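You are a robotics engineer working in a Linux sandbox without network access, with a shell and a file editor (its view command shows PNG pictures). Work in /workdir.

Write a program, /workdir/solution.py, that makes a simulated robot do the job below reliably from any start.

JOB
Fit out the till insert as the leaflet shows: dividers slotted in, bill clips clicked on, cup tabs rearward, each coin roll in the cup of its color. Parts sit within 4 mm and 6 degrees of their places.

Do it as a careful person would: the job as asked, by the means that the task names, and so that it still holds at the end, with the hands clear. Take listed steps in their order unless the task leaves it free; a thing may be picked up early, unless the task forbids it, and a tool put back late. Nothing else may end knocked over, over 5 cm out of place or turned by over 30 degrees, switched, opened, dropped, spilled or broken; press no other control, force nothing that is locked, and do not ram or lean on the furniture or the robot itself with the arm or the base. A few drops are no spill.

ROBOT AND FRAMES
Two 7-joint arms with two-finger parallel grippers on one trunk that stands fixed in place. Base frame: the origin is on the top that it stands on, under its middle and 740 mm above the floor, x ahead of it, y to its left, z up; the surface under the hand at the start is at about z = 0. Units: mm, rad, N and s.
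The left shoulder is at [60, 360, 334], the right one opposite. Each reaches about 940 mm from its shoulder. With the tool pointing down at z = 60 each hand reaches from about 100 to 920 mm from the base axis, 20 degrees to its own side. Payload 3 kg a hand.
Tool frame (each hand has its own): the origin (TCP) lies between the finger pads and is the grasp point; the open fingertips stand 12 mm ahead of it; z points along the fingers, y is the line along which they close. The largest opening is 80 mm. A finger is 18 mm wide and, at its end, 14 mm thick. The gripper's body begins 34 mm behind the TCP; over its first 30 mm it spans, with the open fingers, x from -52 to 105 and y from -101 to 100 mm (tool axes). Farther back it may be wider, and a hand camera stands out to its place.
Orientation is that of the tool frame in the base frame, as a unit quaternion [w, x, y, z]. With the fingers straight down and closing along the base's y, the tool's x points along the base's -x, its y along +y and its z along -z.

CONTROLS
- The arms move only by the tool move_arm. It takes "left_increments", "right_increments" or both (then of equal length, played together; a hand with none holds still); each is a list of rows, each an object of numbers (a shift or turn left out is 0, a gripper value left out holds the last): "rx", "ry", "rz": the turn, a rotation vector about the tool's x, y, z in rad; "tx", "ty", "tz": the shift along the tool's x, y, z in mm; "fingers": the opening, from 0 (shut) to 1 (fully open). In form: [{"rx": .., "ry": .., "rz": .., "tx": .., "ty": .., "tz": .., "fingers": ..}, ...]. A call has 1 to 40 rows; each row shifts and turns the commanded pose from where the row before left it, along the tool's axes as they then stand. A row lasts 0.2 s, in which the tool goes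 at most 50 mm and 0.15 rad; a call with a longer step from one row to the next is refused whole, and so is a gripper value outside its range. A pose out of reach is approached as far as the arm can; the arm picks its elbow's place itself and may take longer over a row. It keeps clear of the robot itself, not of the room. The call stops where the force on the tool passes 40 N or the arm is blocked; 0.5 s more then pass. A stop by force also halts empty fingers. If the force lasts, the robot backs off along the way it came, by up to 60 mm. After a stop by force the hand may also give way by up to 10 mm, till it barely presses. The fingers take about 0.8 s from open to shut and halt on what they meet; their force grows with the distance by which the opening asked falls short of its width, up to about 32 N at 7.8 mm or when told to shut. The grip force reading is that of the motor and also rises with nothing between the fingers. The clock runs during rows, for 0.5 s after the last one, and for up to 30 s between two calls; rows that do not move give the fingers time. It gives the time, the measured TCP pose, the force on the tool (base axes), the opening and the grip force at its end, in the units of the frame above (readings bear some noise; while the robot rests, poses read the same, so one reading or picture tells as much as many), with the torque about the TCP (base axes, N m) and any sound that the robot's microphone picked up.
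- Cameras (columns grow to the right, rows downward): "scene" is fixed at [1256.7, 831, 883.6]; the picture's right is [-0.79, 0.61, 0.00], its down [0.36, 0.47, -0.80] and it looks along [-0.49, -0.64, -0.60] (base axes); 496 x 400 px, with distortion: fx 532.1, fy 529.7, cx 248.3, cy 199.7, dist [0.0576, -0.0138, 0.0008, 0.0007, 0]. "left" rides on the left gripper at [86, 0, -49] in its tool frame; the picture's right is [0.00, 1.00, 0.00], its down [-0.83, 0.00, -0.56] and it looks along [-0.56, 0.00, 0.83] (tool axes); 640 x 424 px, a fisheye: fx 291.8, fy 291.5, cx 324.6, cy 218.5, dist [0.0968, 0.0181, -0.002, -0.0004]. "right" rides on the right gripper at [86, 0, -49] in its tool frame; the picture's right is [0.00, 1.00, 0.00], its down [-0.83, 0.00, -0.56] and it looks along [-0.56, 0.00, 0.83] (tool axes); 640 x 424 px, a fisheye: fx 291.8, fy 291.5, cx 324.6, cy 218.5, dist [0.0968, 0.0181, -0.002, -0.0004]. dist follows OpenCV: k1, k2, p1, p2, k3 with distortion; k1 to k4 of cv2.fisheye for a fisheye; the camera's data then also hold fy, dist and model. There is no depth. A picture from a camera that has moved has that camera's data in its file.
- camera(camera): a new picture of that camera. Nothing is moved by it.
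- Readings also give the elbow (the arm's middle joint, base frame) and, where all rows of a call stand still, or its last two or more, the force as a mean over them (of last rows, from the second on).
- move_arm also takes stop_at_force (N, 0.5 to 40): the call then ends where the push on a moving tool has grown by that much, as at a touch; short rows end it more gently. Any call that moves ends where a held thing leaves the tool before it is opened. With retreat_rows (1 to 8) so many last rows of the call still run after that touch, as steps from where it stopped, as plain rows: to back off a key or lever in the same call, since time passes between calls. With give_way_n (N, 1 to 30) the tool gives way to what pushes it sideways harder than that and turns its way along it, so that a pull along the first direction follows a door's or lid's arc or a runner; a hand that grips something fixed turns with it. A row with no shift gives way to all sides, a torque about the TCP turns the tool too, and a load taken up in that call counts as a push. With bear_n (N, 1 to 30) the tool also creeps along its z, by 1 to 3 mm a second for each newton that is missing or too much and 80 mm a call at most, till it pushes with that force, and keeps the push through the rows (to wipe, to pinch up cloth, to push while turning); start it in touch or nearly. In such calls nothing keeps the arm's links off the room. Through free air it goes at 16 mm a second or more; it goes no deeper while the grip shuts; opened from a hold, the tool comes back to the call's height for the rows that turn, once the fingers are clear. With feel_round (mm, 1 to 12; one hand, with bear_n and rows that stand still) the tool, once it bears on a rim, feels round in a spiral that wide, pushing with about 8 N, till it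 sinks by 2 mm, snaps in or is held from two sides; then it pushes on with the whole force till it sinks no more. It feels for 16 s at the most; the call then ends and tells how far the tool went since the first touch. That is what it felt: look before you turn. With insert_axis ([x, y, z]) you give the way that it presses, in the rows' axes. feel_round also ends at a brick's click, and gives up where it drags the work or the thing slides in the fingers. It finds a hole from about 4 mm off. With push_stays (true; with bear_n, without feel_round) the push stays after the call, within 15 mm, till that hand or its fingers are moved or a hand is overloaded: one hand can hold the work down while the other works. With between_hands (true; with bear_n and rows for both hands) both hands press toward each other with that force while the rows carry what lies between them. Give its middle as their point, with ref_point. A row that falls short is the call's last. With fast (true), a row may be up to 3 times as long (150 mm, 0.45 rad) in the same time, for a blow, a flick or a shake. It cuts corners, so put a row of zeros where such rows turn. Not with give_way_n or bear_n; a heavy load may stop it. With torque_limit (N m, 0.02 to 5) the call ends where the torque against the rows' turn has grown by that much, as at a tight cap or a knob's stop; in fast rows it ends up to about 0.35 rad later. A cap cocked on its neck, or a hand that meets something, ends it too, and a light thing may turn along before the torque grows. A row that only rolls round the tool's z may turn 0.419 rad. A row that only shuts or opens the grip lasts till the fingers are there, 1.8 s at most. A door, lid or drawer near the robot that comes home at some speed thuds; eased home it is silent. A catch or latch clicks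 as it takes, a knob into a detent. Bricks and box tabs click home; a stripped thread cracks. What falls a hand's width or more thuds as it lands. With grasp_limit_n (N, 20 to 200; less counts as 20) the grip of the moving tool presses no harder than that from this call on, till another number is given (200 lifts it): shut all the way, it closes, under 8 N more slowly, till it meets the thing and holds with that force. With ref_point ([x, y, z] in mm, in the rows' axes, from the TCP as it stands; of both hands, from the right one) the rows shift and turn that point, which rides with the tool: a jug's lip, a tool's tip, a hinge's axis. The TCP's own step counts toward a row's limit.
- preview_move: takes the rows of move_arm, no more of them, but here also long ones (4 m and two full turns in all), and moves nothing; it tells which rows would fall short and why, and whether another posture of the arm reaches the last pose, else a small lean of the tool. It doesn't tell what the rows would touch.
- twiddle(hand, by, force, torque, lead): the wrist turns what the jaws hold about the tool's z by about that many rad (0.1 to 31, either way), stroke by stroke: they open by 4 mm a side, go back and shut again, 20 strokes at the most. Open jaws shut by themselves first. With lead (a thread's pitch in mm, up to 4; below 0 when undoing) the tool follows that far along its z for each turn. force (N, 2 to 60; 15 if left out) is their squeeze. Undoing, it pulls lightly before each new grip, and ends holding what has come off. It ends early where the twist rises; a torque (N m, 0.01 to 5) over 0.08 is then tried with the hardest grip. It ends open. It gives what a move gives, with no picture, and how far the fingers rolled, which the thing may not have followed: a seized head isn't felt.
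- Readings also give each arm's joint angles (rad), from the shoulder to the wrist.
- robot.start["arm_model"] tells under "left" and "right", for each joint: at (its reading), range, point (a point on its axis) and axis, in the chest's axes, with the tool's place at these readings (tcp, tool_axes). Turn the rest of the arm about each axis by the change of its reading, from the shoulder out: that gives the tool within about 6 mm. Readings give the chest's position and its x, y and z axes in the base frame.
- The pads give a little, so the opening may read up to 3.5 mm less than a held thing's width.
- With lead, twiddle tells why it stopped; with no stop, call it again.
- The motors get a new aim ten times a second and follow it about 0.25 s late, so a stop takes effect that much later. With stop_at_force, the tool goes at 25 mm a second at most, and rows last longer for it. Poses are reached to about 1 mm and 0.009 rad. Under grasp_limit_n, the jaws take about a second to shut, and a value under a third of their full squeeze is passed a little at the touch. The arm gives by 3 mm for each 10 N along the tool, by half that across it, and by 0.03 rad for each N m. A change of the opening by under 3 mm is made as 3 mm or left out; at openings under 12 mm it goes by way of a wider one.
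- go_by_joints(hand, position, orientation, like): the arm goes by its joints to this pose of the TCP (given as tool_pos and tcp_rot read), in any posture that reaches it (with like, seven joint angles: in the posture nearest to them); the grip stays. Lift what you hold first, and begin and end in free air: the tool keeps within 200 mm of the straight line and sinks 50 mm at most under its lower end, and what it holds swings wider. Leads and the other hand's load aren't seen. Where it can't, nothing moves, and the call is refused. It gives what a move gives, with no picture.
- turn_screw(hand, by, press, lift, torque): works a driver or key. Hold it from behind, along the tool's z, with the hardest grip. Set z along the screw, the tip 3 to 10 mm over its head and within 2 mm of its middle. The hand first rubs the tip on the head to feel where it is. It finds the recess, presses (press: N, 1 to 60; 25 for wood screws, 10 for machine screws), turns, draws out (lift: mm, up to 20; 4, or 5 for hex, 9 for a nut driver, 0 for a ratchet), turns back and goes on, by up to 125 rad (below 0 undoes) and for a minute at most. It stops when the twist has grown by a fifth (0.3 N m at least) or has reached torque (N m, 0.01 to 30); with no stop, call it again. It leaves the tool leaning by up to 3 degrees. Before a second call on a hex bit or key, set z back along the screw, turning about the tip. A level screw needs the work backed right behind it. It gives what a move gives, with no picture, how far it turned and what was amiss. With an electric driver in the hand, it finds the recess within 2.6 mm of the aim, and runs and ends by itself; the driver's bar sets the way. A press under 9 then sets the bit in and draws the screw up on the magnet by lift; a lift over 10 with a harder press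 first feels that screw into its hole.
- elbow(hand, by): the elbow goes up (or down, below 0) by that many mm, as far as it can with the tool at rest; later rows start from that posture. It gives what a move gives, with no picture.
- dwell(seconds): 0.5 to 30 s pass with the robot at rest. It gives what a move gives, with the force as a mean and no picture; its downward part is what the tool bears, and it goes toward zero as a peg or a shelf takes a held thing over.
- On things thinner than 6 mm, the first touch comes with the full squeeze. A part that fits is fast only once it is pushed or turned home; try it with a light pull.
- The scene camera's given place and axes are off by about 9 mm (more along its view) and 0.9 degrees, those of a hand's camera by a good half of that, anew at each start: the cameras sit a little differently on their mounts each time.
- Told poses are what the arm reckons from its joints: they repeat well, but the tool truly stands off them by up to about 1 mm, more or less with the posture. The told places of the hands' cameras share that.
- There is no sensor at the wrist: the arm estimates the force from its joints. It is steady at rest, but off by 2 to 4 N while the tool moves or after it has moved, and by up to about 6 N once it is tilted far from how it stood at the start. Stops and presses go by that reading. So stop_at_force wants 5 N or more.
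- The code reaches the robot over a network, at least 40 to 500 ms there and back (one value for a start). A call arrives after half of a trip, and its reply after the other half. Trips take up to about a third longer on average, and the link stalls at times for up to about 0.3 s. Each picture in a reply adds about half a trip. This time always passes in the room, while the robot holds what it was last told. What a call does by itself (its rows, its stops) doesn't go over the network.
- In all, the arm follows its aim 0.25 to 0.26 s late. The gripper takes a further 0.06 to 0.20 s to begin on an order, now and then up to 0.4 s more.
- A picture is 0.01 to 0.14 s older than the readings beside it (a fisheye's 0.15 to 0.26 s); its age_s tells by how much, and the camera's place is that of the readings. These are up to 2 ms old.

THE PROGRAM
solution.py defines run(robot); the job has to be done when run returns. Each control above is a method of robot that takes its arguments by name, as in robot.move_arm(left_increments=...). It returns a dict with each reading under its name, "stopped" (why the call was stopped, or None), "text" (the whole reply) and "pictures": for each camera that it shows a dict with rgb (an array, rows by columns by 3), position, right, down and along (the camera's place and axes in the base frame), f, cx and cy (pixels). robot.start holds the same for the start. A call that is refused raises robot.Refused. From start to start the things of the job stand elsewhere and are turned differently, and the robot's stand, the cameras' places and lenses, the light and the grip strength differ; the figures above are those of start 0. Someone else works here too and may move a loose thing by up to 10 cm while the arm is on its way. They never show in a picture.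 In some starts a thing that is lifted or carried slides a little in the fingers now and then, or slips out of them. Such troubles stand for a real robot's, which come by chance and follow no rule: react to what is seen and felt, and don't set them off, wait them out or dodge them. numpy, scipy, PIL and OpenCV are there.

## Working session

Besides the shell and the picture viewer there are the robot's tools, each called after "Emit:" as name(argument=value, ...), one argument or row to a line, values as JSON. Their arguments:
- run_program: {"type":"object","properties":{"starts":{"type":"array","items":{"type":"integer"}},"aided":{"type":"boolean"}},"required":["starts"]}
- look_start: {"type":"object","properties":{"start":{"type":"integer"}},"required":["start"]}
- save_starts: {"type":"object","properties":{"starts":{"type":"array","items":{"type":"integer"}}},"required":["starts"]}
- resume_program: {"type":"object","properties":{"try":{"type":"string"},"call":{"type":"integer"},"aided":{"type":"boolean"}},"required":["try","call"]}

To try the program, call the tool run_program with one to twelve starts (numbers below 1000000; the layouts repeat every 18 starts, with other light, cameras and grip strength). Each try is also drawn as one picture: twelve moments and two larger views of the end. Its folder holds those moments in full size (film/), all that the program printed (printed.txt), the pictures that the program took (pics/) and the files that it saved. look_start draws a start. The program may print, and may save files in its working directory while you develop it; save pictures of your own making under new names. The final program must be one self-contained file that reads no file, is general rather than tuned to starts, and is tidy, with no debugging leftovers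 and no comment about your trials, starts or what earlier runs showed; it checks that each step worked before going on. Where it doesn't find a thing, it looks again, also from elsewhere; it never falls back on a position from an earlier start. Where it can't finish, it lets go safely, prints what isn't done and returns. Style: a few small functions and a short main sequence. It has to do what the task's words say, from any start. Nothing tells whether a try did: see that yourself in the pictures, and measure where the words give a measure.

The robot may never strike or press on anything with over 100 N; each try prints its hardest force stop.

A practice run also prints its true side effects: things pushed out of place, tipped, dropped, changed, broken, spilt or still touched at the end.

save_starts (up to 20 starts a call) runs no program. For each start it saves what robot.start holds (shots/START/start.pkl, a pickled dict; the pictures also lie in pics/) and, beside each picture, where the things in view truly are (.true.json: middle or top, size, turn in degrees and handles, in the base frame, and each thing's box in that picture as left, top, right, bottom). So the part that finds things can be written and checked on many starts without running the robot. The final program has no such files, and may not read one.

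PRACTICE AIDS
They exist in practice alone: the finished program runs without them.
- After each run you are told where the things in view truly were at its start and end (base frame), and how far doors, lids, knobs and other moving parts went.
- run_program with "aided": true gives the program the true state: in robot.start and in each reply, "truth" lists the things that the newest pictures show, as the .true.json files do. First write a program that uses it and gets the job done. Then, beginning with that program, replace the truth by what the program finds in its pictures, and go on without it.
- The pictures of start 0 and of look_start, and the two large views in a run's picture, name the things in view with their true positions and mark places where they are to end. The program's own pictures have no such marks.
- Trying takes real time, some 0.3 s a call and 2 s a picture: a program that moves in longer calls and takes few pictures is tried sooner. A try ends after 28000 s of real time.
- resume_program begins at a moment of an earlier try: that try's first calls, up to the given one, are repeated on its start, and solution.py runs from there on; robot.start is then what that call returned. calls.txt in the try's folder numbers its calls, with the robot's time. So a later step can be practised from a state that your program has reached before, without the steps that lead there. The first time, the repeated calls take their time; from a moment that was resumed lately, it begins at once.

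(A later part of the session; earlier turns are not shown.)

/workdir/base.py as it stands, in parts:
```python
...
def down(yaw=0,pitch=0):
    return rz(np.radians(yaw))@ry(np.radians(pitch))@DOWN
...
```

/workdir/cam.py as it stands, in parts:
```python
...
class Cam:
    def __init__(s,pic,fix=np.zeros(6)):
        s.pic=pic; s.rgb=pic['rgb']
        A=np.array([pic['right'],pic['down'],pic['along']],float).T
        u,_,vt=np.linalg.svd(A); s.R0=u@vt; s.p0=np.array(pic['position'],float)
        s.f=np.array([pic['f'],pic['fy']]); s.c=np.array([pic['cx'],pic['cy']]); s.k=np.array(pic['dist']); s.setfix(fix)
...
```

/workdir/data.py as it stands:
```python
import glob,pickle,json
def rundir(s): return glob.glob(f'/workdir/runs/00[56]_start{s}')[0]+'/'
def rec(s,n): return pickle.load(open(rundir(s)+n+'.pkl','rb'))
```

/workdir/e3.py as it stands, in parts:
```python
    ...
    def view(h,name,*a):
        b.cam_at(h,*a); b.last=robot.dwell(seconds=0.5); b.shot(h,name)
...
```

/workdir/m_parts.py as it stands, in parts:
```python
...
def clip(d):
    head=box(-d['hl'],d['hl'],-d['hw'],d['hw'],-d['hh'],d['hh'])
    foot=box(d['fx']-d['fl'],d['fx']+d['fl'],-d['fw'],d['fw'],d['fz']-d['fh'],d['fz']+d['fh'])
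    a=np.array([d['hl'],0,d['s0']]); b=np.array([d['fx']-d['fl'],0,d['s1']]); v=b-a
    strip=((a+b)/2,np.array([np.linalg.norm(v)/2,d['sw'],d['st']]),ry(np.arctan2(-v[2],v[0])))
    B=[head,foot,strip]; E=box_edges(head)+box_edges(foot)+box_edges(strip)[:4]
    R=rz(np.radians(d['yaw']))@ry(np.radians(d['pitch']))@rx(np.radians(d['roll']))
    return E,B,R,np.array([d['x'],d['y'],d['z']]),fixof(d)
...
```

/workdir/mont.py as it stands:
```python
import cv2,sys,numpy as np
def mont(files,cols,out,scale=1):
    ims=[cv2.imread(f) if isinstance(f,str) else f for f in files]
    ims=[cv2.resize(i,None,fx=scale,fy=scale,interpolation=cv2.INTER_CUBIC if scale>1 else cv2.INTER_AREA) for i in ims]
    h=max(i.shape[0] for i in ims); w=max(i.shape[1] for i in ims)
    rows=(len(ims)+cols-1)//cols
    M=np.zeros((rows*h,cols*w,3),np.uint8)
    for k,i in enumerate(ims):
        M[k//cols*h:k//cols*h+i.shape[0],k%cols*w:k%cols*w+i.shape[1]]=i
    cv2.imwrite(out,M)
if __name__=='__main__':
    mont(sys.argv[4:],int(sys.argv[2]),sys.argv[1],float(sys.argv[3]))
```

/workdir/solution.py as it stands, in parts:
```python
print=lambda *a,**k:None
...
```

View /workdir/v/a.png

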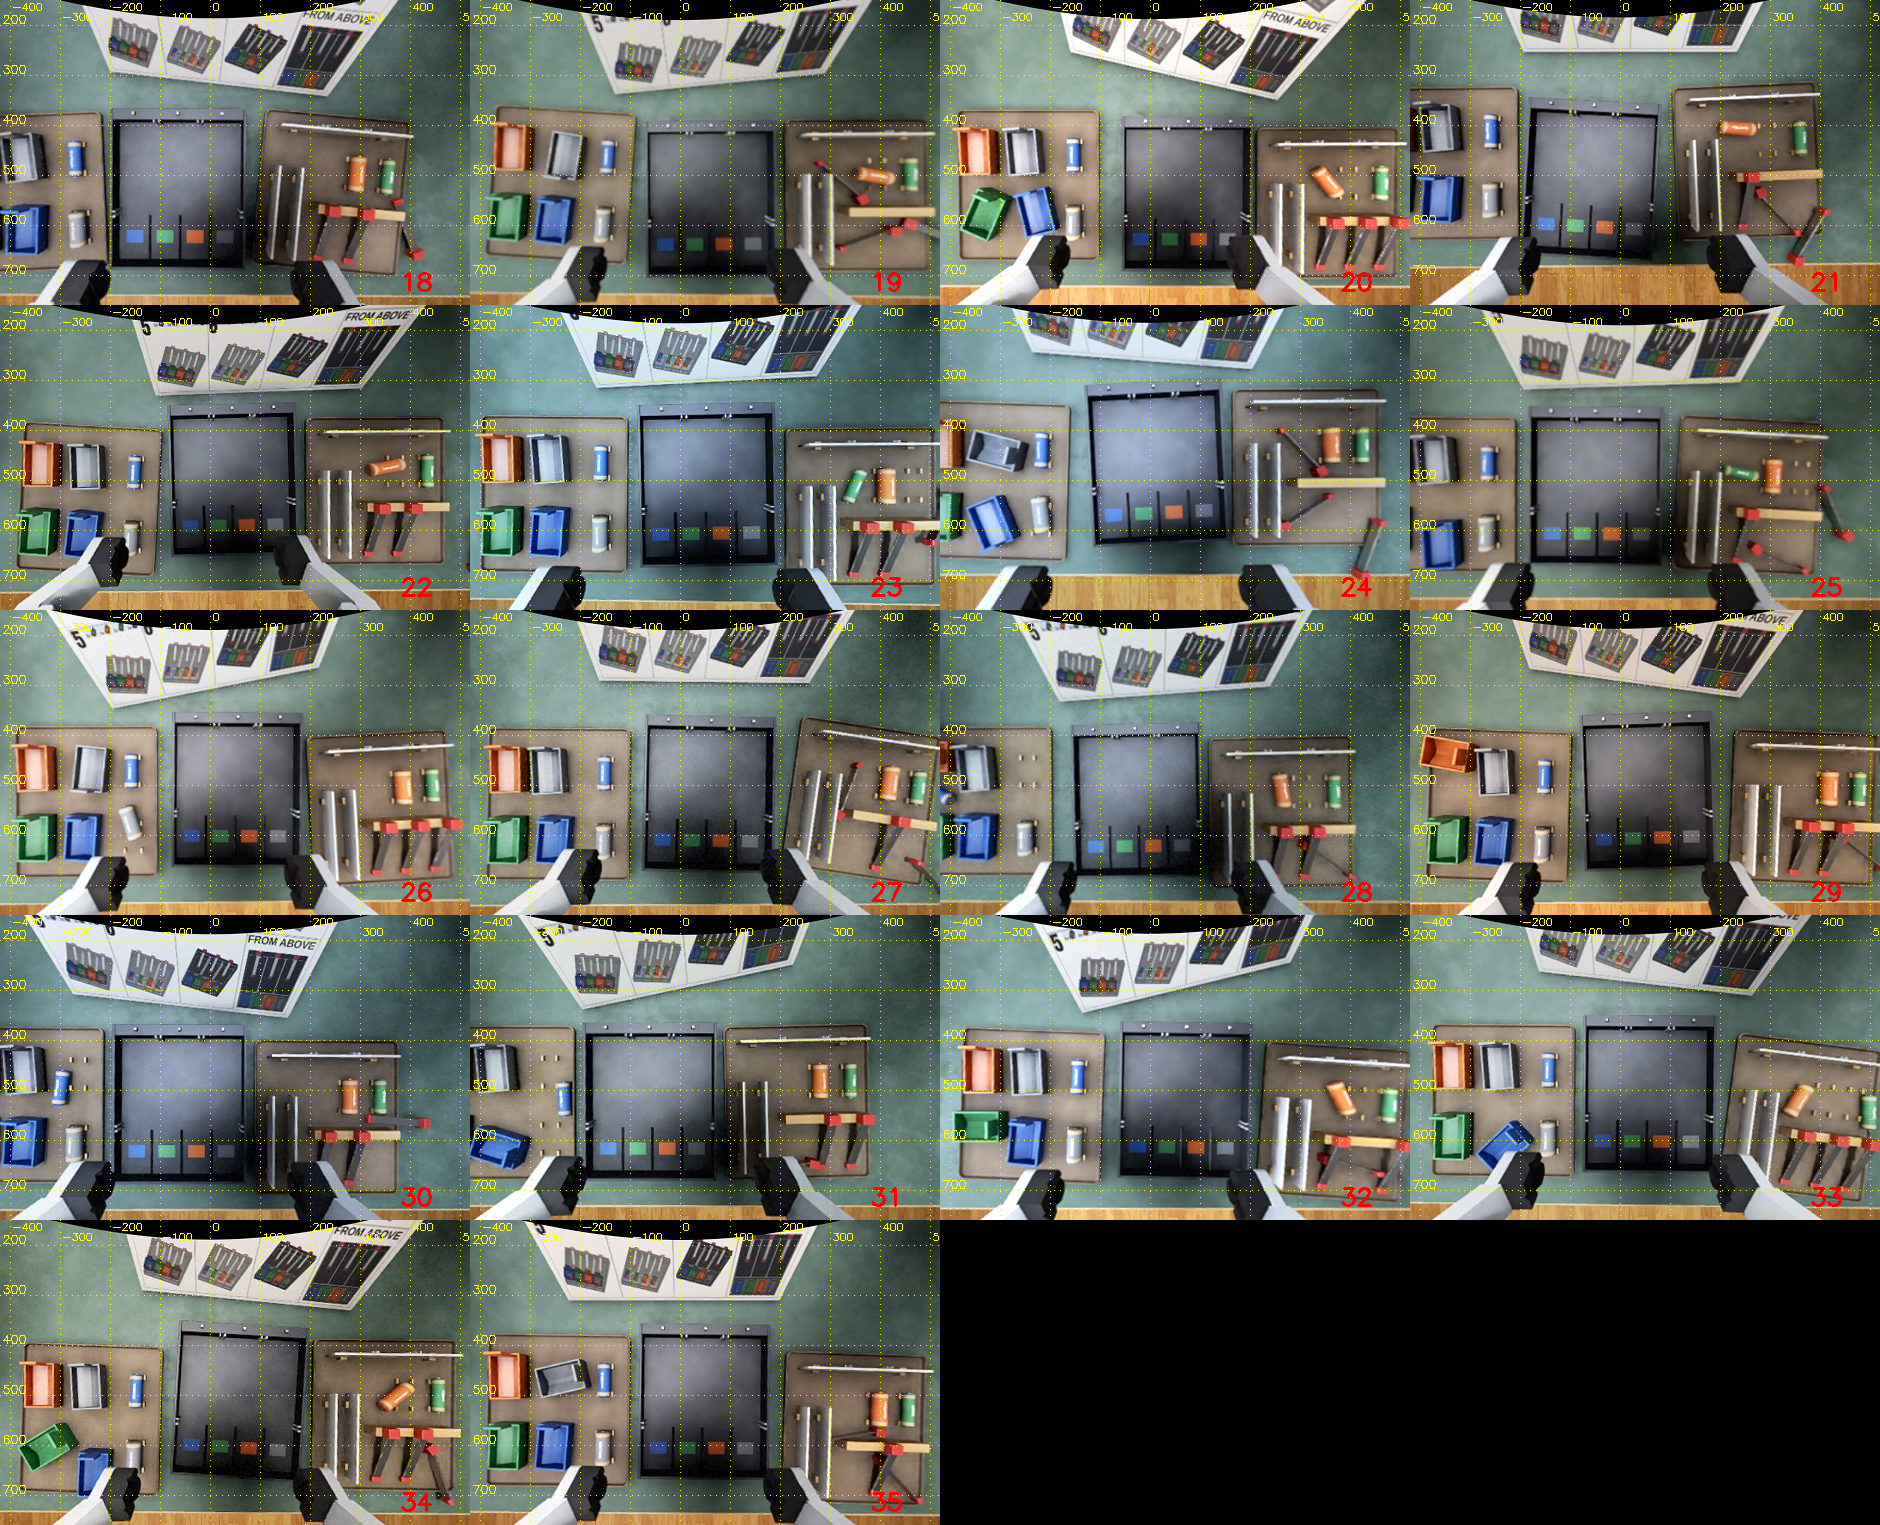

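```bash
mkdir -p /workdir/src; cd /workdir; cat > src/a_geom.py <<'E'
"""Fit out the till insert: long divider, short dividers, bill clips, coin cups, coin rolls.

Parts are found by matching their known shapes to the hand cameras' pictures. Poses are 4x4
matrices in the base frame; lengths are in mm and angles in degrees unless said otherwise.
"""
import itertools

import cv2
import numpy as np
from scipy.spatial.transform import Rotation

inv, norm = np.linalg.inv, np.linalg.norm


class Trouble(Exception):
    """A step did not work."""


# ---------------------------------------------------------------- poses

def pose(x=0.0, y=0.0, z=0.0, yaw=0.0, pitch=0.0, roll=0.0):
    T = np.eye(4)
    T[:3, :3] = Rotation.from_euler("ZYX", [yaw, pitch, roll], degrees=True).as_matrix()
    T[:3, 3] = x, y, z
    return T


def nudge(step):
    """The pose made of a shift (mm) and a rotation vector (degrees)."""
    T = pose(*step[:3])
    T[:3, :3] = Rotation.from_rotvec(step[3:], degrees=True).as_matrix()
    return T


def step_between(A, B):
    """The nudge, in A's axes, that leads from A to B."""
    D = inv(A) @ B
    return np.r_[D[:3, 3], Rotation.from_matrix(D[:3, :3]).as_rotvec(degrees=True)]


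def apart(A, B):
    """Distance and angle between two poses."""
    step = step_between(A, B)
    return norm(step[:3]), norm(step[3:])


def place(T, points):
    return np.asarray(points, float) @ T[:3, :3].T + T[:3, 3]


def raised(T, height):
    return pose(z=height) @ T


def heading(T):
    return np.degrees(np.arctan2(T[1, 0], T[0, 0]))


def unit(v):
    return v / (norm(v, axis=-1, keepdims=True) + 1e-12)


E
cat > src/b_shapes.py <<'E'
# ---------------------------------------------------------------- shapes

def box(x0, x1, y0, y1, z0, z1, frame=np.eye(4)):
    """A solid block, as the pose of its middle and its half sizes."""
    low, high = np.array([x0, y0, z0], float), np.array([x1, y1, z1], float)
    return frame @ pose(*(low + high) / 2), abs(high - low) / 2


def box_lines(block, bottom=True):
    T, half = block
    corners = [np.array(c) for c in itertools.product((-1, 1), repeat=3)]
    return [place(T, [a * half, b * half]) for a, b in itertools.combinations(corners, 2)
            if (a != b).sum() == 1 and (bottom or a[2] + b[2] >= 0)]


def rectangle(x0, x1, y0, y1, z):
    ring = [(x0, y0, z), (x1, y0, z), (x1, y1, z), (x0, y1, z)]
    return [np.array([ring[i - 1], ring[i]], float) for i in range(4)]


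def dots(lines, spacing):
    """Points along the lines, and the direction of the line at each."""
    points, ways = [], []
    for a, b in lines:
        count = max(1, round((norm(b - a) - 2) / spacing))
        points += [a + (b - a) * (i + 0.75) / (count + 0.5) for i in range(count)]
        ways += [unit(b - a)] * count
    return np.array(points), np.array(ways)


def hidden(points, eye, blocks):
    """Which points have one of the blocks between them and the eye."""
    covered = np.zeros(len(points), bool)
    for T, half in blocks:
        start, way = (points - T[:3, 3]) @ T[:3, :3], (eye - points) @ T[:3, :3] + 1e-9
        a, b = (0.2 - half - start) / way, (half - 0.2 - start) / way
        enter, leave = np.minimum(a, b).max(1), np.maximum(a, b).min(1)
        covered |= (leave > np.maximum(enter, 0)) & (enter < 1)
    return covered


class Shape:
    """A part made of blocks, with the lines that show on it."""

    def __init__(self, blocks, lines, spacing):
        self.blocks = blocks
        self.points, self.ways = dots(lines, spacing)

    def outline(self, eye):
        seen = ~hidden(self.points, eye, self.blocks)
        return self.points[seen], self.ways[seen]


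class RollShape:
    """A coin roll along x, with a paper band near each end."""

    def __init__(self, diameter):
        self.radius = r = diameter / 2
        self.blocks = [box(-33, 33, -r, r, -r, r)]

    def outline(self, eye):
        r, facing = self.radius, np.arctan2(eye[2], eye[1])
        reach = np.arccos(min(r / norm(eye[1:]), 1))
        sides = [np.array([[x, r * np.cos(a), r * np.sin(a)] for x in (-31, 31)])
                 for a in (facing - reach, facing + reach)]
        turn = facing + reach * np.linspace(-0.85, 0.85, 10)
        rings = [np.c_[np.full(10, x), r * np.cos(turn), r * np.sin(turn)] for x in ROLL_RINGS]
        return dots(sides + [ring[i:i + 2] for ring in rings for i in range(9)], 2.5)


# Insert: origin on the table under its middle, x toward the cups.
WALL_TOP, FLOOR, INSIDE = 36.0, 5.0, 116.0
LEDGE_X, SLOT_X, CUP_X, STUD_X, FRONT_X = -123.7, 44.2, 95.0, -133.7, 138.5
SLOT_YS, STUD_YS, CUP_YS = (-38.67, 38.67), (-77.33, 0.0, 77.33), (-87.0, -29.0, 29.0, 87.0)
ROLL_RINGS = (-30.0, -22.0, 22.0, 30.0)
DIAMETERS = {"blue": 22.0, "green": 19.0, "orange": 25.0, "grey": 27.0}
# Clip: origin in the middle of its head, x toward its foot; the strip slopes down.
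STRIP, FOOT = pose(9, 0, 0, pitch=20.1), pose(98.4, 0, -33.8)


def insert_shape():
    walls = [box(-143.5, LEDGE_X, -121, 121, 0, WALL_TOP), box(FRONT_X, 143.5, -121, 121, 0, WALL_TOP)]
    walls += [box(-143.5, 143.5, s * INSIDE, s * 121, 0, WALL_TOP) for s in (-1, 1)]
    lines = rectangle(-143.5, 143.5, -121, 121, WALL_TOP)
    for z in (FLOOR, WALL_TOP):
        lines += rectangle(LEDGE_X, FRONT_X, -INSIDE, INSIDE, z)
    for y in CUP_YS:
        lines += rectangle(CUP_X - 12, CUP_X + 12, y - 16, y + 16, FLOOR + 0.2)
    return Shape(walls, lines, 6)


def divider_shape(length, rib_places=()):
    """Along x, origin under its middle; the ribs are on its +y face."""
    plate = box(-length / 2, length / 2, -2, 2, 0, 36)
    ribs = [box(x + s * 2.5, x + s * 5.6, 2, 7, 0, 33) for x in rib_places for s in (-1, 1)]
    ends = [line for line in box_lines(plate, False) if line[0, 0] == line[1, 0]]
    lines = box_lines(plate, False) + 2 * ends + sum((box_lines(rib, False) for rib in ribs), [])
    return Shape([plate] + ribs, lines, 4)


def clip_shape():
    head, foot = box(-8.8, 8.8, -9.9, 9.9, -7.8, 7.8), box(-5.9, 5.9, -8.7, 8.7, -3.9, 3.9, FOOT)
    strip = box(0, 88.8, -7, 7, -1.5, 1.5, STRIP)
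    along = [line for line in box_lines(strip) if norm(line[1] - line[0]) > 50]
    return Shape([head, foot, strip], 2 * box_lines(head) + box_lines(foot) + along, 3.5)


def cup_shape():
    """Origin under its middle, tab at -x."""
    tab = box(-42, -37, -14.6, 14.6, 30, 54)
    walls = [box(-42, 42, s * 25, s * 28, 8, 30) for s in (-1, 1)]
    walls += [box(s * 39, s * 42, -28, 28, 8, 30) for s in (-1, 1)]
    lines = rectangle(-42, 42, -28, 28, 30) + rectangle(-39, 39, -25, 25, 30) + 2 * box_lines(tab, False)
    lines += [np.array([[-39, y, 15.2], [39, y, 15.2]]) for y in (-25, 25)]
    return Shape(walls + [tab], lines, 4)


def rail_shape():
    """The wooden bar that the clips rest on."""
    bar = box(-80, 80, -8, 8, 0, 31)
    return Shape([bar], box_lines(bar, False), 5)


SHAPES = {"insert": insert_shape(), "long divider": divider_shape(231, SLOT_YS),
          "short divider": divider_shape(165), "clip": clip_shape(), "cup": cup_shape(), "rail": rail_shape()}


class Part:
    """A thing of the job: what it is, where it is believed to be, and where it belongs in the insert."""

    def __init__(self, kind, at, colour=None):
        self.kind, self.at, self.colour = kind, at, colour
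        self.shape = RollShape(DIAMETERS[colour]) if kind == "roll" else SHAPES[kind]
        self.name = f"{colour} {kind}" if colour else kind
        self.seat = None

    def blocks(self):
        return [(self.at @ T, half) for T, half in self.shape.blocks]


E
cat > src/c_view.py <<'E'
# ---------------------------------------------------------------- pictures and fitting

def edge_field(image, blur):
    """Per pixel: the edge's strength split by direction (two channels), and its whole strength."""
    image = cv2.GaussianBlur(image, (0, 0), blur)
    gx, gy = (cv2.Sobel(image, -1, *d, scale=1 / 8) for d in ((1, 0), (0, 1)))
    xx, yy, xy = (gx * gx).sum(2), (gy * gy).sum(2), (gx * gy).sum(2)
    return np.dstack([xx - yy, 2 * xy, xx + yy])


def lookup(image, pixels):
    pixels = pixels.astype(np.float32)
    return cv2.remap(image, pixels[..., 0], pixels[..., 1], cv2.INTER_LINEAR)


class View:
    """One fisheye picture of a hand camera. `mount` is that camera's shared mounting correction."""

    def __init__(self, picture, tool, opening, mount):
        axes = np.array([picture["right"], picture["down"], picture["along"]], float).T
        self.told = pose(*picture["position"])
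        self.told[:3, :3] = Rotation.from_matrix(axes).as_matrix()
        self.focal = np.array([picture["f"], picture["fy"]])
        self.centre = np.array([picture["cx"], picture["cy"]])
        self.lens = np.r_[picture["dist"][::-1], 1]
        self.tool, self.mount = tool, mount
        self.rgb = picture["rgb"].astype(np.float32)
        self.soft = np.sqrt(self.rgb + 10)
        self.edges = edge_field(self.soft, 0.7)
        self.faint = 0.03 + 3 * np.percentile(self.edges[..., 2], 40)
        gap = opening / 2
        self.fingers = [box(-10, 10, s * (gap - 0.5), s * (gap + 15), -9, 13, tool) for s in (-1, 1)]
        self.fingers += [box(-12, 12, s * (gap + 6), s * (gap + 28), -40, -8, tool) for s in (-1, 1)]
        self.fingers += [box(-25, 25, -102, 102, -100, -34, tool)]

    @property
    def frame(self):
        return self.told @ self.mount

    @property
    def eye(self):
        return self.frame[:3, 3]

    def pixels(self, points):
        q = place(inv(self.frame), points)
        off = np.hypot(q[..., 0], q[..., 1]) + 1e-9
        angle = np.minimum(np.arctan2(off, q[..., 2]), 1.5)
        return q[..., :2] * (angle * np.polyval(self.lens, angle ** 2) / off)[..., None] * self.focal + self.centre

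    def rays(self, pixels):
        flat = (np.asarray(pixels, float) - self.centre) / self.focal
        angle = off = norm(flat, axis=-1, keepdims=True) + 1e-9
        for _ in range(10):
            angle = off / np.polyval(self.lens, angle ** 2)
        return np.concatenate([flat * np.sin(angle) / off, np.cos(angle)], -1) @ self.frame[:3, :3].T

    def shows(self, points, blocks=()):
        pixels, size = self.pixels(points), np.array(self.rgb.shape[1::-1])
        inside = ((pixels > 4) & (pixels < size - 5)).all(1) & (norm(pixels - self.centre, axis=1) < 340)
        return inside & ~hidden(points, self.eye, self.fingers + list(blocks))


class Trace:
    """The lines of a shape in one view, with the picture's edge strength sampled across each of them."""

    def __init__(self, view, shape, at, reach, blocks=()):
        points, ways = shape.outline(place(inv(at), view.eye))
        points, ways = place(at, points), ways @ at[:3, :3].T
        seen = view.shows(points, blocks)
        self.view, self.points, self.count = view, points[seen], seen.sum()
        self.pixels = view.pixels(self.points)
        self.across = unit(view.pixels(self.points + ways[seen] / 2) - self.pixels)[:, ::-1] * [1, -1]
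        self.offsets = np.arange(-reach - 1, reach + 1.01, 0.5)
        if self.count:
            along = self.across[:, None, ::-1] * [-1, 1]
            line = self.pixels[:, None] + self.across[:, None] * self.offsets[:, None]
            field = sum(lookup(view.edges, line + k * along) for k in (-1.2, 0, 1.2)) / 3
            nx, ny = self.across.T[:, :, None]
            self.power = field[..., 0] * (nx * nx - ny * ny) + field[..., 1] * 2 * nx * ny
            self.clear = np.maximum(self.power, 0) / (field[..., 2] + view.faint)

    def slopes(self, frame):
        """Pixels across each line per mm and per degree of a nudge of the points in that frame."""
        moves = [frame @ nudge(0.1 * step) @ inv(frame) for step in np.eye(6)]
        shifts = [self.view.pixels(place(move, self.points)) - self.pixels for move in moves]
        return np.array([(shift * self.across).sum(1) for shift in shifts]).T / 0.1

    def peaks(self):
        """How clear an edge runs through each sampled place."""
        top = cv2.dilate(self.power, np.ones((1, 5), np.uint8))
        return self.clear * (self.power >= top)

    def nearest(self, reach):
        """The offset of the likeliest edge at each point, and its clearness."""
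        merit = (self.peaks() * np.exp(-0.8 * (self.offsets / reach) ** 2))[:, 1:-1]
        row, best = np.arange(self.count), merit.argmax(1) + 1
        a, b, c = (np.sqrt(np.maximum(self.power[row, best + k], 0)) for k in (-1, 0, 1))
        between = np.clip(0.25 * (a - c) / np.minimum(a - 2 * b + c, -1e-6), -0.5, 0.5)
        return self.offsets[best] + between, self.peaks()[row, best]


def traces(views, shape, at, reach, blocks=()):
    return [t for t in (Trace(view, shape, at, reach, blocks) for view in views) if t.count > 3]


def solve(slopes, offsets, clearness, reach, so_far, spread):
    """Robust least squares for a step that moves the lines onto the edges, held back by `spread`."""
    step, hold = np.zeros(len(spread)), 1 / (np.asarray(spread, float) + 1e-4) ** 2
    for scale in (reach, reach / 2, reach / 3, reach / 4):
        weight = 0.3 * clearness / (1 + ((offsets - slopes @ step) / max(scale, 0.5)) ** 2) ** 2
        step = np.linalg.solve(slopes.T * weight @ slopes + np.diag(hold),
                               slopes.T * weight @ offsets - hold * so_far)
    return step


def best_guess(found, frame, spread):
    """Of many trial nudges within the spread, the one that lays most lines on edges."""
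    trials = np.random.default_rng(0).uniform(-1.5, 1.5, (3000, 6)) * spread
    trials *= np.linspace(0, 1, len(trials))[:, None] ** 0.25
    merit = np.zeros(len(trials))
    for trace in found:
        peaks = cv2.GaussianBlur(trace.peaks(), (0, 0), 2.5, sigmaY=0.01)
        index = np.rint((trace.slopes(frame) @ trials.T - trace.offsets[0]) * 2).astype(int)
        merit += np.take_along_axis(peaks, index.clip(0, peaks.shape[1] - 1), 1).sum(0)
    return trials[merit.argmax()]


def agreement(views, shape, at, blocks=()):
    """How well the pictures bear the shape out at this pose, from 0 to 1."""
    found = traces(views, shape, at, 2, blocks)
    near = [(t.peaks() * np.exp(-0.5 * (t.offsets / 1.2) ** 2)).max(1) for t in found]
    return float(np.concatenate(near + [np.zeros(5)]).mean())


def fit(views, shape, at, spread, axes=None, blocks=(), search=True):
    """Fit a pose to the pictures. `spread` is how far it may be off along and about `axes` (mm, degrees)."""
    frame = pose(*at[:3, 3]) if axes is None else axes
    spread, total = np.asarray(spread, float), np.zeros(6)

    def moved():
        return frame @ nudge(total) @ inv(frame) @ at

    for share in (1, 0.35) if search else ():
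        total += best_guess(traces(views, shape, moved(), 30 * share, blocks), frame @ nudge(total), spread * share)
    for reach in (4, 3, 2, 2):
        found = traces(views, shape, moved(), reach, blocks)
        if found:
            offsets, clearness = np.concatenate([t.nearest(reach) for t in found], 1)
            slopes = np.concatenate([t.slopes(frame @ nudge(total)) for t in found])
            total += solve(slopes, offsets, clearness, reach, total, spread)
    return moved(), agreement(views, shape, moved(), blocks)


def calibrate(views, insert):
    """Find a hand camera's mounting error, and the insert's pose with it, from several views of the insert."""
    mount, spread = views[0].mount, [20, 20, 0.3, 0, 0, 5, 8, 8, 8, 1, 1, 1]
    at, so_far = insert.at, np.zeros(12)
    for reach in (16, 16, 12, 12, 8, 8, 5, 4, 3, 2, 2, 2):
        found = traces(views, insert.shape, at, reach)
        offsets, clearness = np.concatenate([t.nearest(reach) for t in found], 1)
        slopes = np.concatenate([np.c_[t.slopes(at), -t.slopes(t.view.frame)] for t in found])
        step = solve(slopes, offsets, clearness, reach, so_far, spread)
        at, mount[:] = at @ nudge(step[:6]), mount @ nudge(step[6:])
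        so_far += step
    return at, agreement(views, insert.shape, at)


E
cat > dev.py <<'E'
import glob,pickle,os,sys,time
os.environ['OPENBLAS_NUM_THREADS']='1'
for f in sorted(glob.glob('/workdir/src/[a-z]_*.py')): exec(compile(open(f).read(),f,'exec'))
from data import rec,rundir
from mont import mont
np.set_printoptions(suppress=True,precision=2,linewidth=160)
def toolof(read,h):
    T=pose(*read[h+'_tool_pos']); q=read[h+'_tcp_rot']; T[:3,:3]=Rotation.from_quat([q[1],q[2],q[3],q[0]]).as_matrix(); return T
def getview(s,n,mount):
    r=rec(s,n); h='left' if n[0]=='L' else 'right'
    return View(r['pic'],toolof(r['read'],h),80,mount)
def truth(s):
    out={}
    for n in ['L0','LT0','LT1','LT2','RT0','RT1','RT2']:
        for t in rec(s,n)['truth']: out[(t['name'],round(t['centre'][0]/6),round(t['centre'][1]/6))]=t
    return list(out.values())
def draw(view,items,K=2,crop=True,g=0.6,pad=25):
    im=(255*(view.rgb/255)**g).astype(np.uint8)[:,:,::-1]; im=cv2.resize(im,None,fx=K,fy=K,interpolation=cv2.INTER_CUBIC); A=[]
    for shape,at in items:
        t=Trace(view,shape,at,2)
        for q in (t.pixels+.5)*K: cv2.circle(im,(int(q[0]),int(q[1])),1,(0,255,255),-1); A.append(q)
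    if crop and A:
        A=np.array(A); lo=np.maximum(A.min(0)-pad,0).astype(int); hi=(A.max(0)+pad).astype(int); im=im[lo[1]:hi[1],lo[0]:hi[0]]
    return im
E
cat > t_cal.py <<'E'
from dev import *
M={}
for s in range(18,36):
    t=[t for t in truth(s) if t['name']=='till insert'][0]; line=f"{s} {t['centre'][:2]} {t['yaw']-90}"
    for h,names in (('L',['L0','LC0','LC1','LC2','LC3']),('R',['RC0','RC1','RC2','RC3','RC4'])):
        m=np.eye(4); V=[getview(s,n,m) for n in names]; t0=time.time()
        ins=Part('insert',pose(t['centre'][0]+5,t['centre'][1]-5,0,t['yaw']-90+1.5))
        at,sc=calibrate(V,ins); M[s,h]=(m,at)
        per=[fit([v],ins.shape,at,[2,2,0,0,0,1],search=False)[0] for v in V]
        line+=f" | {at[:3,3]-[*t['centre'][:2],0]} {heading(at):.2f} sc {sc:.2f} m {step_between(np.eye(4),m).round(1)} sd {np.std([p[:2,3] for p in per],0)}"
    print(line)
pickle.dump(M,open('mounts.pkl','wb')); print(time.time()-t0)
E
python3 t_cal.py
```

```text
18 [524.0, -50.0] 0.0 | [-0.87 -2.44  0.17] 0.30 sc 0.76 m [ 3.1 -1.5  8.8 -0.2  0.3 -0.6] sd [0.2  0.12] | [ 1.19 -0.18  0.12] -0.27 sc 0.80 m [ 0.8  7.8 -6.  -0.1  0.2 -0.7] sd [0.13 0.03]
19 [538.0, 52.0] 1.0 | [ 0.6   1.83 -0.03] 1.04 sc 0.71 m [-2.7  1.5 -4.   0.4 -0.  -0.6] sd [0.12 0.12] | [0.39 0.49 0.26] 1.20 sc 0.78 m [ 5.6  4.6 -1.5 -0.4 -0.6 -0.4] sd [0.2  0.11]
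20 [543.0, 69.0] 0.0 | [-0.2   1.26  0.13] -0.13 sc 0.80 m [ 1.8  3.5 -4.  -1.   0.1  0. ] sd [0.09 0.12] | [-0.28 -0.26  0.14] 0.21 sc 0.79 m [ 0.8 -1.   7.5 -0.4 -0.1 -0.1] sd [0.15 0.13]
21 [512.0, -56.0] -4.0 | [-0.28 -0.53  0.02] -3.65 sc 0.77 m [-1.1  8.5  1.8  0.2 -0.1  0.4] sd [0.1  0.19] | [-0.27  1.1   0.15] -3.68 sc 0.79 m [-4.7  0.1  8.3 -0.5  0.1  0.1] sd [0.15 0.1 ]
22 [504.0, 50.0] 1.0 | [-1.49 -0.93  0.12] 1.24 sc 0.79 m [  4.4   4.6 -12.8  -0.2   0.2   0.3] sd [0.07 0.12] | [-0.6   0.56 -0.04] 1.08 sc 0.80 m [-3.4  2.4  3.7 -0.4  0.3 -0.1] sd [0.09 0.01]
23 [507.0, 47.0] 2.0 | [-1.32 -1.26  0.05] 1.62 sc 0.80 m [ 0.6 -1.2 12.5 -0.2 -0.3 -0.5] sd [0.06 0.09] | [ 0.54 -0.19  0.1 ] 1.62 sc 0.81 m [-2.2 -0.7  3.6 -0.2 -0.   0.2] sd [0.13 0.06]
24 [470.0, 14.0] 3.0 | [-2.41  0.93  0.14] 2.87 sc 0.76 m [ 1.9 -0.3 11.2 -0.2  0.3  0.1] sd [0.15 0.15] | [-0.28 -0.33  0.07] 2.71 sc 0.79 m [ 2.   0.   0.4 -0.   0.1  0.4] sd [0.04 0.03]
25 [510.0, -44.0] 0.0 | [0.69 0.54 0.02] -0.15 sc 0.70 m [-1.6 -1.6  4.4 -0.5  0.5 -0.2] sd [0.19 0.23] | [ 0.4  -0.23  0.06] -0.34 sc 0.81 m [-3.9 -0.1  8.   0.3 -0.6  0.5] sd [0.09 0.04]
26 [506.0, 54.0] -1.0 | [ 1.27 -1.41  0.02] -0.64 sc 0.78 m [ 0.9 -0.1 -5.3 -0.2  0.3  0.3] sd [0.04 0.12] | [0.   0.06 0.01] -0.85 sc 0.72 m [ -0.6  -1.  -12.3  -0.2  -0.4   0.4] sd [0.14 0.03]
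27 [512.0, 54.0] -1.0 | [ 1.94  0.08 -0.26] -1.36 sc 0.77 m [-0.5  5.4 -2.7  0.7  0.2  0.2] sd [0.18 0.36] | [-0.21 -0.38  0.01] -1.45 sc 0.77 m [ 2.9 -9.6  4.1 -0.2  0.3 -0. ] sd [0.11 0.09]
28 [526.0, -28.0] 1.0 | [-0.09 -1.45  0.01] 0.84 sc 0.72 m [-1.1 -3.4 -6.9 -0.4 -0.5  0.2] sd [0.08 0.22] | [ 0.2  -0.26 -0.2 ] 0.97 sc 0.82 m [ 3.9 -5.2  6.3 -0.1  0.2 -0.1] sd [0.16 0.12]
29 [509.0, 51.0] 1.0 | [ 0.38 -0.75 -0.  ] 1.77 sc 0.78 m [ 0.  -2.5 -2.  -0.4 -0.1  0.1] sd [0.19 0.07] | [ 0.02  0.31 -0.24] 1.88 sc 0.81 m [  0.4   0.9 -13.5  -0.5  -0.1   0.4] sd [0.12 0.16]
30 [524.0, -50.0] 0.0 | [1.4  1.15 0.01] 0.28 sc 0.79 m [ 3.   4.1  4.8  0.3  0.6 -0.4] sd [0.1  0.07] | [ 0.32 -0.05  0.01] 0.00 sc 0.74 m [ 4.8  3.6  5.3  0.   0.4 -0.3] sd [0.1  0.14]
31 [524.0, -50.0] 0.0 | [ 2.28 -0.03  0.12] 0.16 sc 0.79 m [ 4.4  4.2  3.2 -0.5  0.1 -0.2] sd [0.11 0.21] | [-0.79 -1.14  0.21] -0.03 sc 0.82 m [ 0.8  2.7 -4.   0.   0.7  0.2] sd [0.2  0.14]
32 [516.0, 65.0] -1.0 | [ 0.57 -0.71 -0.04] -1.07 sc 0.76 m [ 2.8 -3.1 -1.1 -0.4 -0.2  0. ] sd [0.16 0.1 ] | [-0.57 -0.51  0.07] -1.37 sc 0.78 m [ 2.5  3.3  0.8 -0.2  0.3  0.2] sd [0.11 0.03]
33 [512.0, 48.0] 0.0 | [-0.17  0.91  0.2 ] 0.24 sc 0.78 m [-3.3  6.1  0.7 -0.2 -0.  -0.7] sd [0.1  0.11] | [-0.91  0.98  0.13] 0.24 sc 0.79 m [-3.4  2.6 -8.9 -0.4  0.1  0. ] sd [0.18 0.12]
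34 [507.0, 50.0] -3.0 | [ 0.51 -1.6  -0.02] -3.62 sc 0.78 m [-2.7 -1.  -6.9  0.  -0.4  0. ] sd [0.06 0.11] | [-0.48  1.02 -0.07] -3.41 sc 0.81 m [-2.2 -5.  -0.9 -0.4  0.  -0.2] sd [0.1 0.1]
35 [508.0, 43.0] 0.0 | [0.79 1.48 0.03] -0.05 sc 0.79 m [-2.8  0.1 -4.4  0.   0.5 -0.5] sd [0.08 0.06] | [-0.83  0.88  0.05] 0.23 sc 0.77 m [ 7.5 -7.4  3.1  0.2  0.2 -0.2] sd [0.09 0.09]
0.3017559051513672
```

```bash
cd /workdir && ls && cat src/a_geom.py src/b_shapes.py
```

```text
ba.py
base.py
bev.py
cam.py
data.py
dev.py
e1.py
e2.py
e3.py
fitlib.py
fixL4.npy
fixL4b.npy
fixR4.npy
m_ins.py
m_parts.py
mont.py
mounts.pkl
pics
runs
shots
show.py
solution.py
src
start0
t_cal.py
v
"""Fit out the till insert: long divider, short dividers, bill clips, coin cups, coin rolls.

Parts are found by matching their known shapes to the hand cameras' pictures. Poses are 4x4
matrices in the base frame; lengths are in mm and angles in degrees unless said otherwise.
"""
import itertools

import cv2
import numpy as np
from scipy.spatial.transform import Rotation

inv, norm = np.linalg.inv, np.linalg.norm


class Trouble(Exception):
    """A step did not work."""


# ---------------------------------------------------------------- poses

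def pose(x=0.0, y=0.0, z=0.0, yaw=0.0, pitch=0.0, roll=0.0):
    T = np.eye(4)
    T[:3, :3] = Rotation.from_euler("ZYX", [yaw, pitch, roll], degrees=True).as_matrix()
    T[:3, 3] = x, y, z
    return T


def nudge(step):
    """The pose made of a shift (mm) and a rotation vector (degrees)."""
    T = pose(*step[:3])
    T[:3, :3] = Rotation.from_rotvec(step[3:], degrees=True).as_matrix()
    return T


def step_between(A, B):
    """The nudge, in A's axes, that leads from A to B."""
    D = inv(A) @ B
    return np.r_[D[:3, 3], Rotation.from_matrix(D[:3, :3]).as_rotvec(degrees=True)]


def apart(A, B):
    """Distance and angle between two poses."""
    step = step_between(A, B)
    return norm(step[:3]), norm(step[3:])


def place(T, points):
    return np.asarray(points, float) @ T[:3, :3].T + T[:3, 3]


def raised(T, height):
    return pose(z=height) @ T


def heading(T):
    return np.degrees(np.arctan2(T[1, 0], T[0, 0]))


def unit(v):
    return v / (norm(v, axis=-1, keepdims=True) + 1e-12)


# ---------------------------------------------------------------- shapes

def box(x0, x1, y0, y1, z0, z1, frame=np.eye(4)):
    """A solid block, as the pose of its middle and its half sizes."""
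    low, high = np.array([x0, y0, z0], float), np.array([x1, y1, z1], float)
    return frame @ pose(*(low + high) / 2), abs(high - low) / 2


def box_lines(block, bottom=True):
    T, half = block
    corners = [np.array(c) for c in itertools.product((-1, 1), repeat=3)]
    return [place(T, [a * half, b * half]) for a, b in itertools.combinations(corners, 2)
            if (a != b).sum() == 1 and (bottom or a[2] + b[2] >= 0)]


def rectangle(x0, x1, y0, y1, z):
    ring = [(x0, y0, z), (x1, y0, z), (x1, y1, z), (x0, y1, z)]
    return [np.array([ring[i - 1], ring[i]], float) for i in range(4)]


def dots(lines, spacing):
    """Points along the lines, and the direction of the line at each."""
    points, ways = [], []
    for a, b in lines:
        count = max(1, round((norm(b - a) - 2) / spacing))
        points += [a + (b - a) * (i + 0.75) / (count + 0.5) for i in range(count)]
        ways += [unit(b - a)] * count
    return np.array(points), np.array(ways)


def hidden(points, eye, blocks):
    """Which points have one of the blocks between them and the eye."""
    covered = np.zeros(len(points), bool)
    for T, half in blocks:
        start, way = (points - T[:3, 3]) @ T[:3, :3], (eye - points) @ T[:3, :3] + 1e-9
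        a, b = (0.2 - half - start) / way, (half - 0.2 - start) / way
        enter, leave = np.minimum(a, b).max(1), np.maximum(a, b).min(1)
        covered |= (leave > np.maximum(enter, 0)) & (enter < 1)
    return covered


class Shape:
    """A part made of blocks, with the lines that show on it."""

    def __init__(self, blocks, lines, spacing):
        self.blocks = blocks
        self.points, self.ways = dots(lines, spacing)

    def outline(self, eye):
        seen = ~hidden(self.points, eye, self.blocks)
        return self.points[seen], self.ways[seen]


class RollShape:
    """A coin roll along x, with a paper band near each end."""

    def __init__(self, diameter):
        self.radius = r = diameter / 2
        self.blocks = [box(-33, 33, -r, r, -r, r)]

    def outline(self, eye):
        r, facing = self.radius, np.arctan2(eye[2], eye[1])
        reach = np.arccos(min(r / norm(eye[1:]), 1))
        sides = [np.array([[x, r * np.cos(a), r * np.sin(a)] for x in (-31, 31)])
                 for a in (facing - reach, facing + reach)]
        turn = facing + reach * np.linspace(-0.85, 0.85, 10)
        rings = [np.c_[np.full(10, x), r * np.cos(turn), r * np.sin(turn)] for x in ROLL_RINGS]
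        return dots(sides + [ring[i:i + 2] for ring in rings for i in range(9)], 2.5)


# Insert: origin on the table under its middle, x toward the cups.
WALL_TOP, FLOOR, INSIDE = 36.0, 5.0, 116.0
LEDGE_X, SLOT_X, CUP_X, STUD_X, FRONT_X = -123.7, 44.2, 95.0, -133.7, 138.5
SLOT_YS, STUD_YS, CUP_YS = (-38.67, 38.67), (-77.33, 0.0, 77.33), (-87.0, -29.0, 29.0, 87.0)
ROLL_RINGS = (-30.0, -22.0, 22.0, 30.0)
DIAMETERS = {"blue": 22.0, "green": 19.0, "orange": 25.0, "grey": 27.0}
# Clip: origin in the middle of its head, x toward its foot; the strip slopes down.
STRIP, FOOT = pose(9, 0, 0, pitch=20.1), pose(98.4, 0, -33.8)


def insert_shape():
    walls = [box(-143.5, LEDGE_X, -121, 121, 0, WALL_TOP), box(FRONT_X, 143.5, -121, 121, 0, WALL_TOP)]
    walls += [box(-143.5, 143.5, s * INSIDE, s * 121, 0, WALL_TOP) for s in (-1, 1)]
    lines = rectangle(-143.5, 143.5, -121, 121, WALL_TOP)
    for z in (FLOOR, WALL_TOP):
        lines += rectangle(LEDGE_X, FRONT_X, -INSIDE, INSIDE, z)
    for y in CUP_YS:
        lines += rectangle(CUP_X - 12, CUP_X + 12, y - 16, y + 16, FLOOR + 0.2)
    return Shape(walls, lines, 6)


def divider_shape(length, rib_places=()):
    """Along x, origin under its middle; the ribs are on its +y face."""
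    plate = box(-length / 2, length / 2, -2, 2, 0, 36)
    ribs = [box(x + s * 2.5, x + s * 5.6, 2, 7, 0, 33) for x in rib_places for s in (-1, 1)]
    ends = [line for line in box_lines(plate, False) if line[0, 0] == line[1, 0]]
    lines = box_lines(plate, False) + 2 * ends + sum((box_lines(rib, False) for rib in ribs), [])
    return Shape([plate] + ribs, lines, 4)


def clip_shape():
    head, foot = box(-8.8, 8.8, -9.9, 9.9, -7.8, 7.8), box(-5.9, 5.9, -8.7, 8.7, -3.9, 3.9, FOOT)
    strip = box(0, 88.8, -7, 7, -1.5, 1.5, STRIP)
    along = [line for line in box_lines(strip) if norm(line[1] - line[0]) > 50]
    return Shape([head, foot, strip], 2 * box_lines(head) + box_lines(foot) + along, 3.5)


def cup_shape():
    """Origin under its middle, tab at -x."""
    tab = box(-42, -37, -14.6, 14.6, 30, 54)
    walls = [box(-42, 42, s * 25, s * 28, 8, 30) for s in (-1, 1)]
    walls += [box(s * 39, s * 42, -28, 28, 8, 30) for s in (-1, 1)]
    lines = rectangle(-42, 42, -28, 28, 30) + rectangle(-39, 39, -25, 25, 30) + 2 * box_lines(tab, False)
    lines += [np.array([[-39, y, 15.2], [39, y, 15.2]]) for y in (-25, 25)]
    return Shape(walls + [tab], lines, 4)


def rail_shape():
    """The wooden bar that the clips rest on."""
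    bar = box(-80, 80, -8, 8, 0, 31)
    return Shape([bar], box_lines(bar, False), 5)


SHAPES = {"insert": insert_shape(), "long divider": divider_shape(231, SLOT_YS),
          "short divider": divider_shape(165), "clip": clip_shape(), "cup": cup_shape(), "rail": rail_shape()}


class Part:
    """A thing of the job: what it is, where it is believed to be, and where it belongs in the insert."""

    def __init__(self, kind, at, colour=None):
        self.kind, self.at, self.colour = kind, at, colour
        self.shape = RollShape(DIAMETERS[colour]) if kind == "roll" else SHAPES[kind]
        self.name = f"{colour} {kind}" if colour else kind
        self.seat = None

    def blocks(self):
        return [(self.at @ T, half) for T, half in self.shape.blocks]
```

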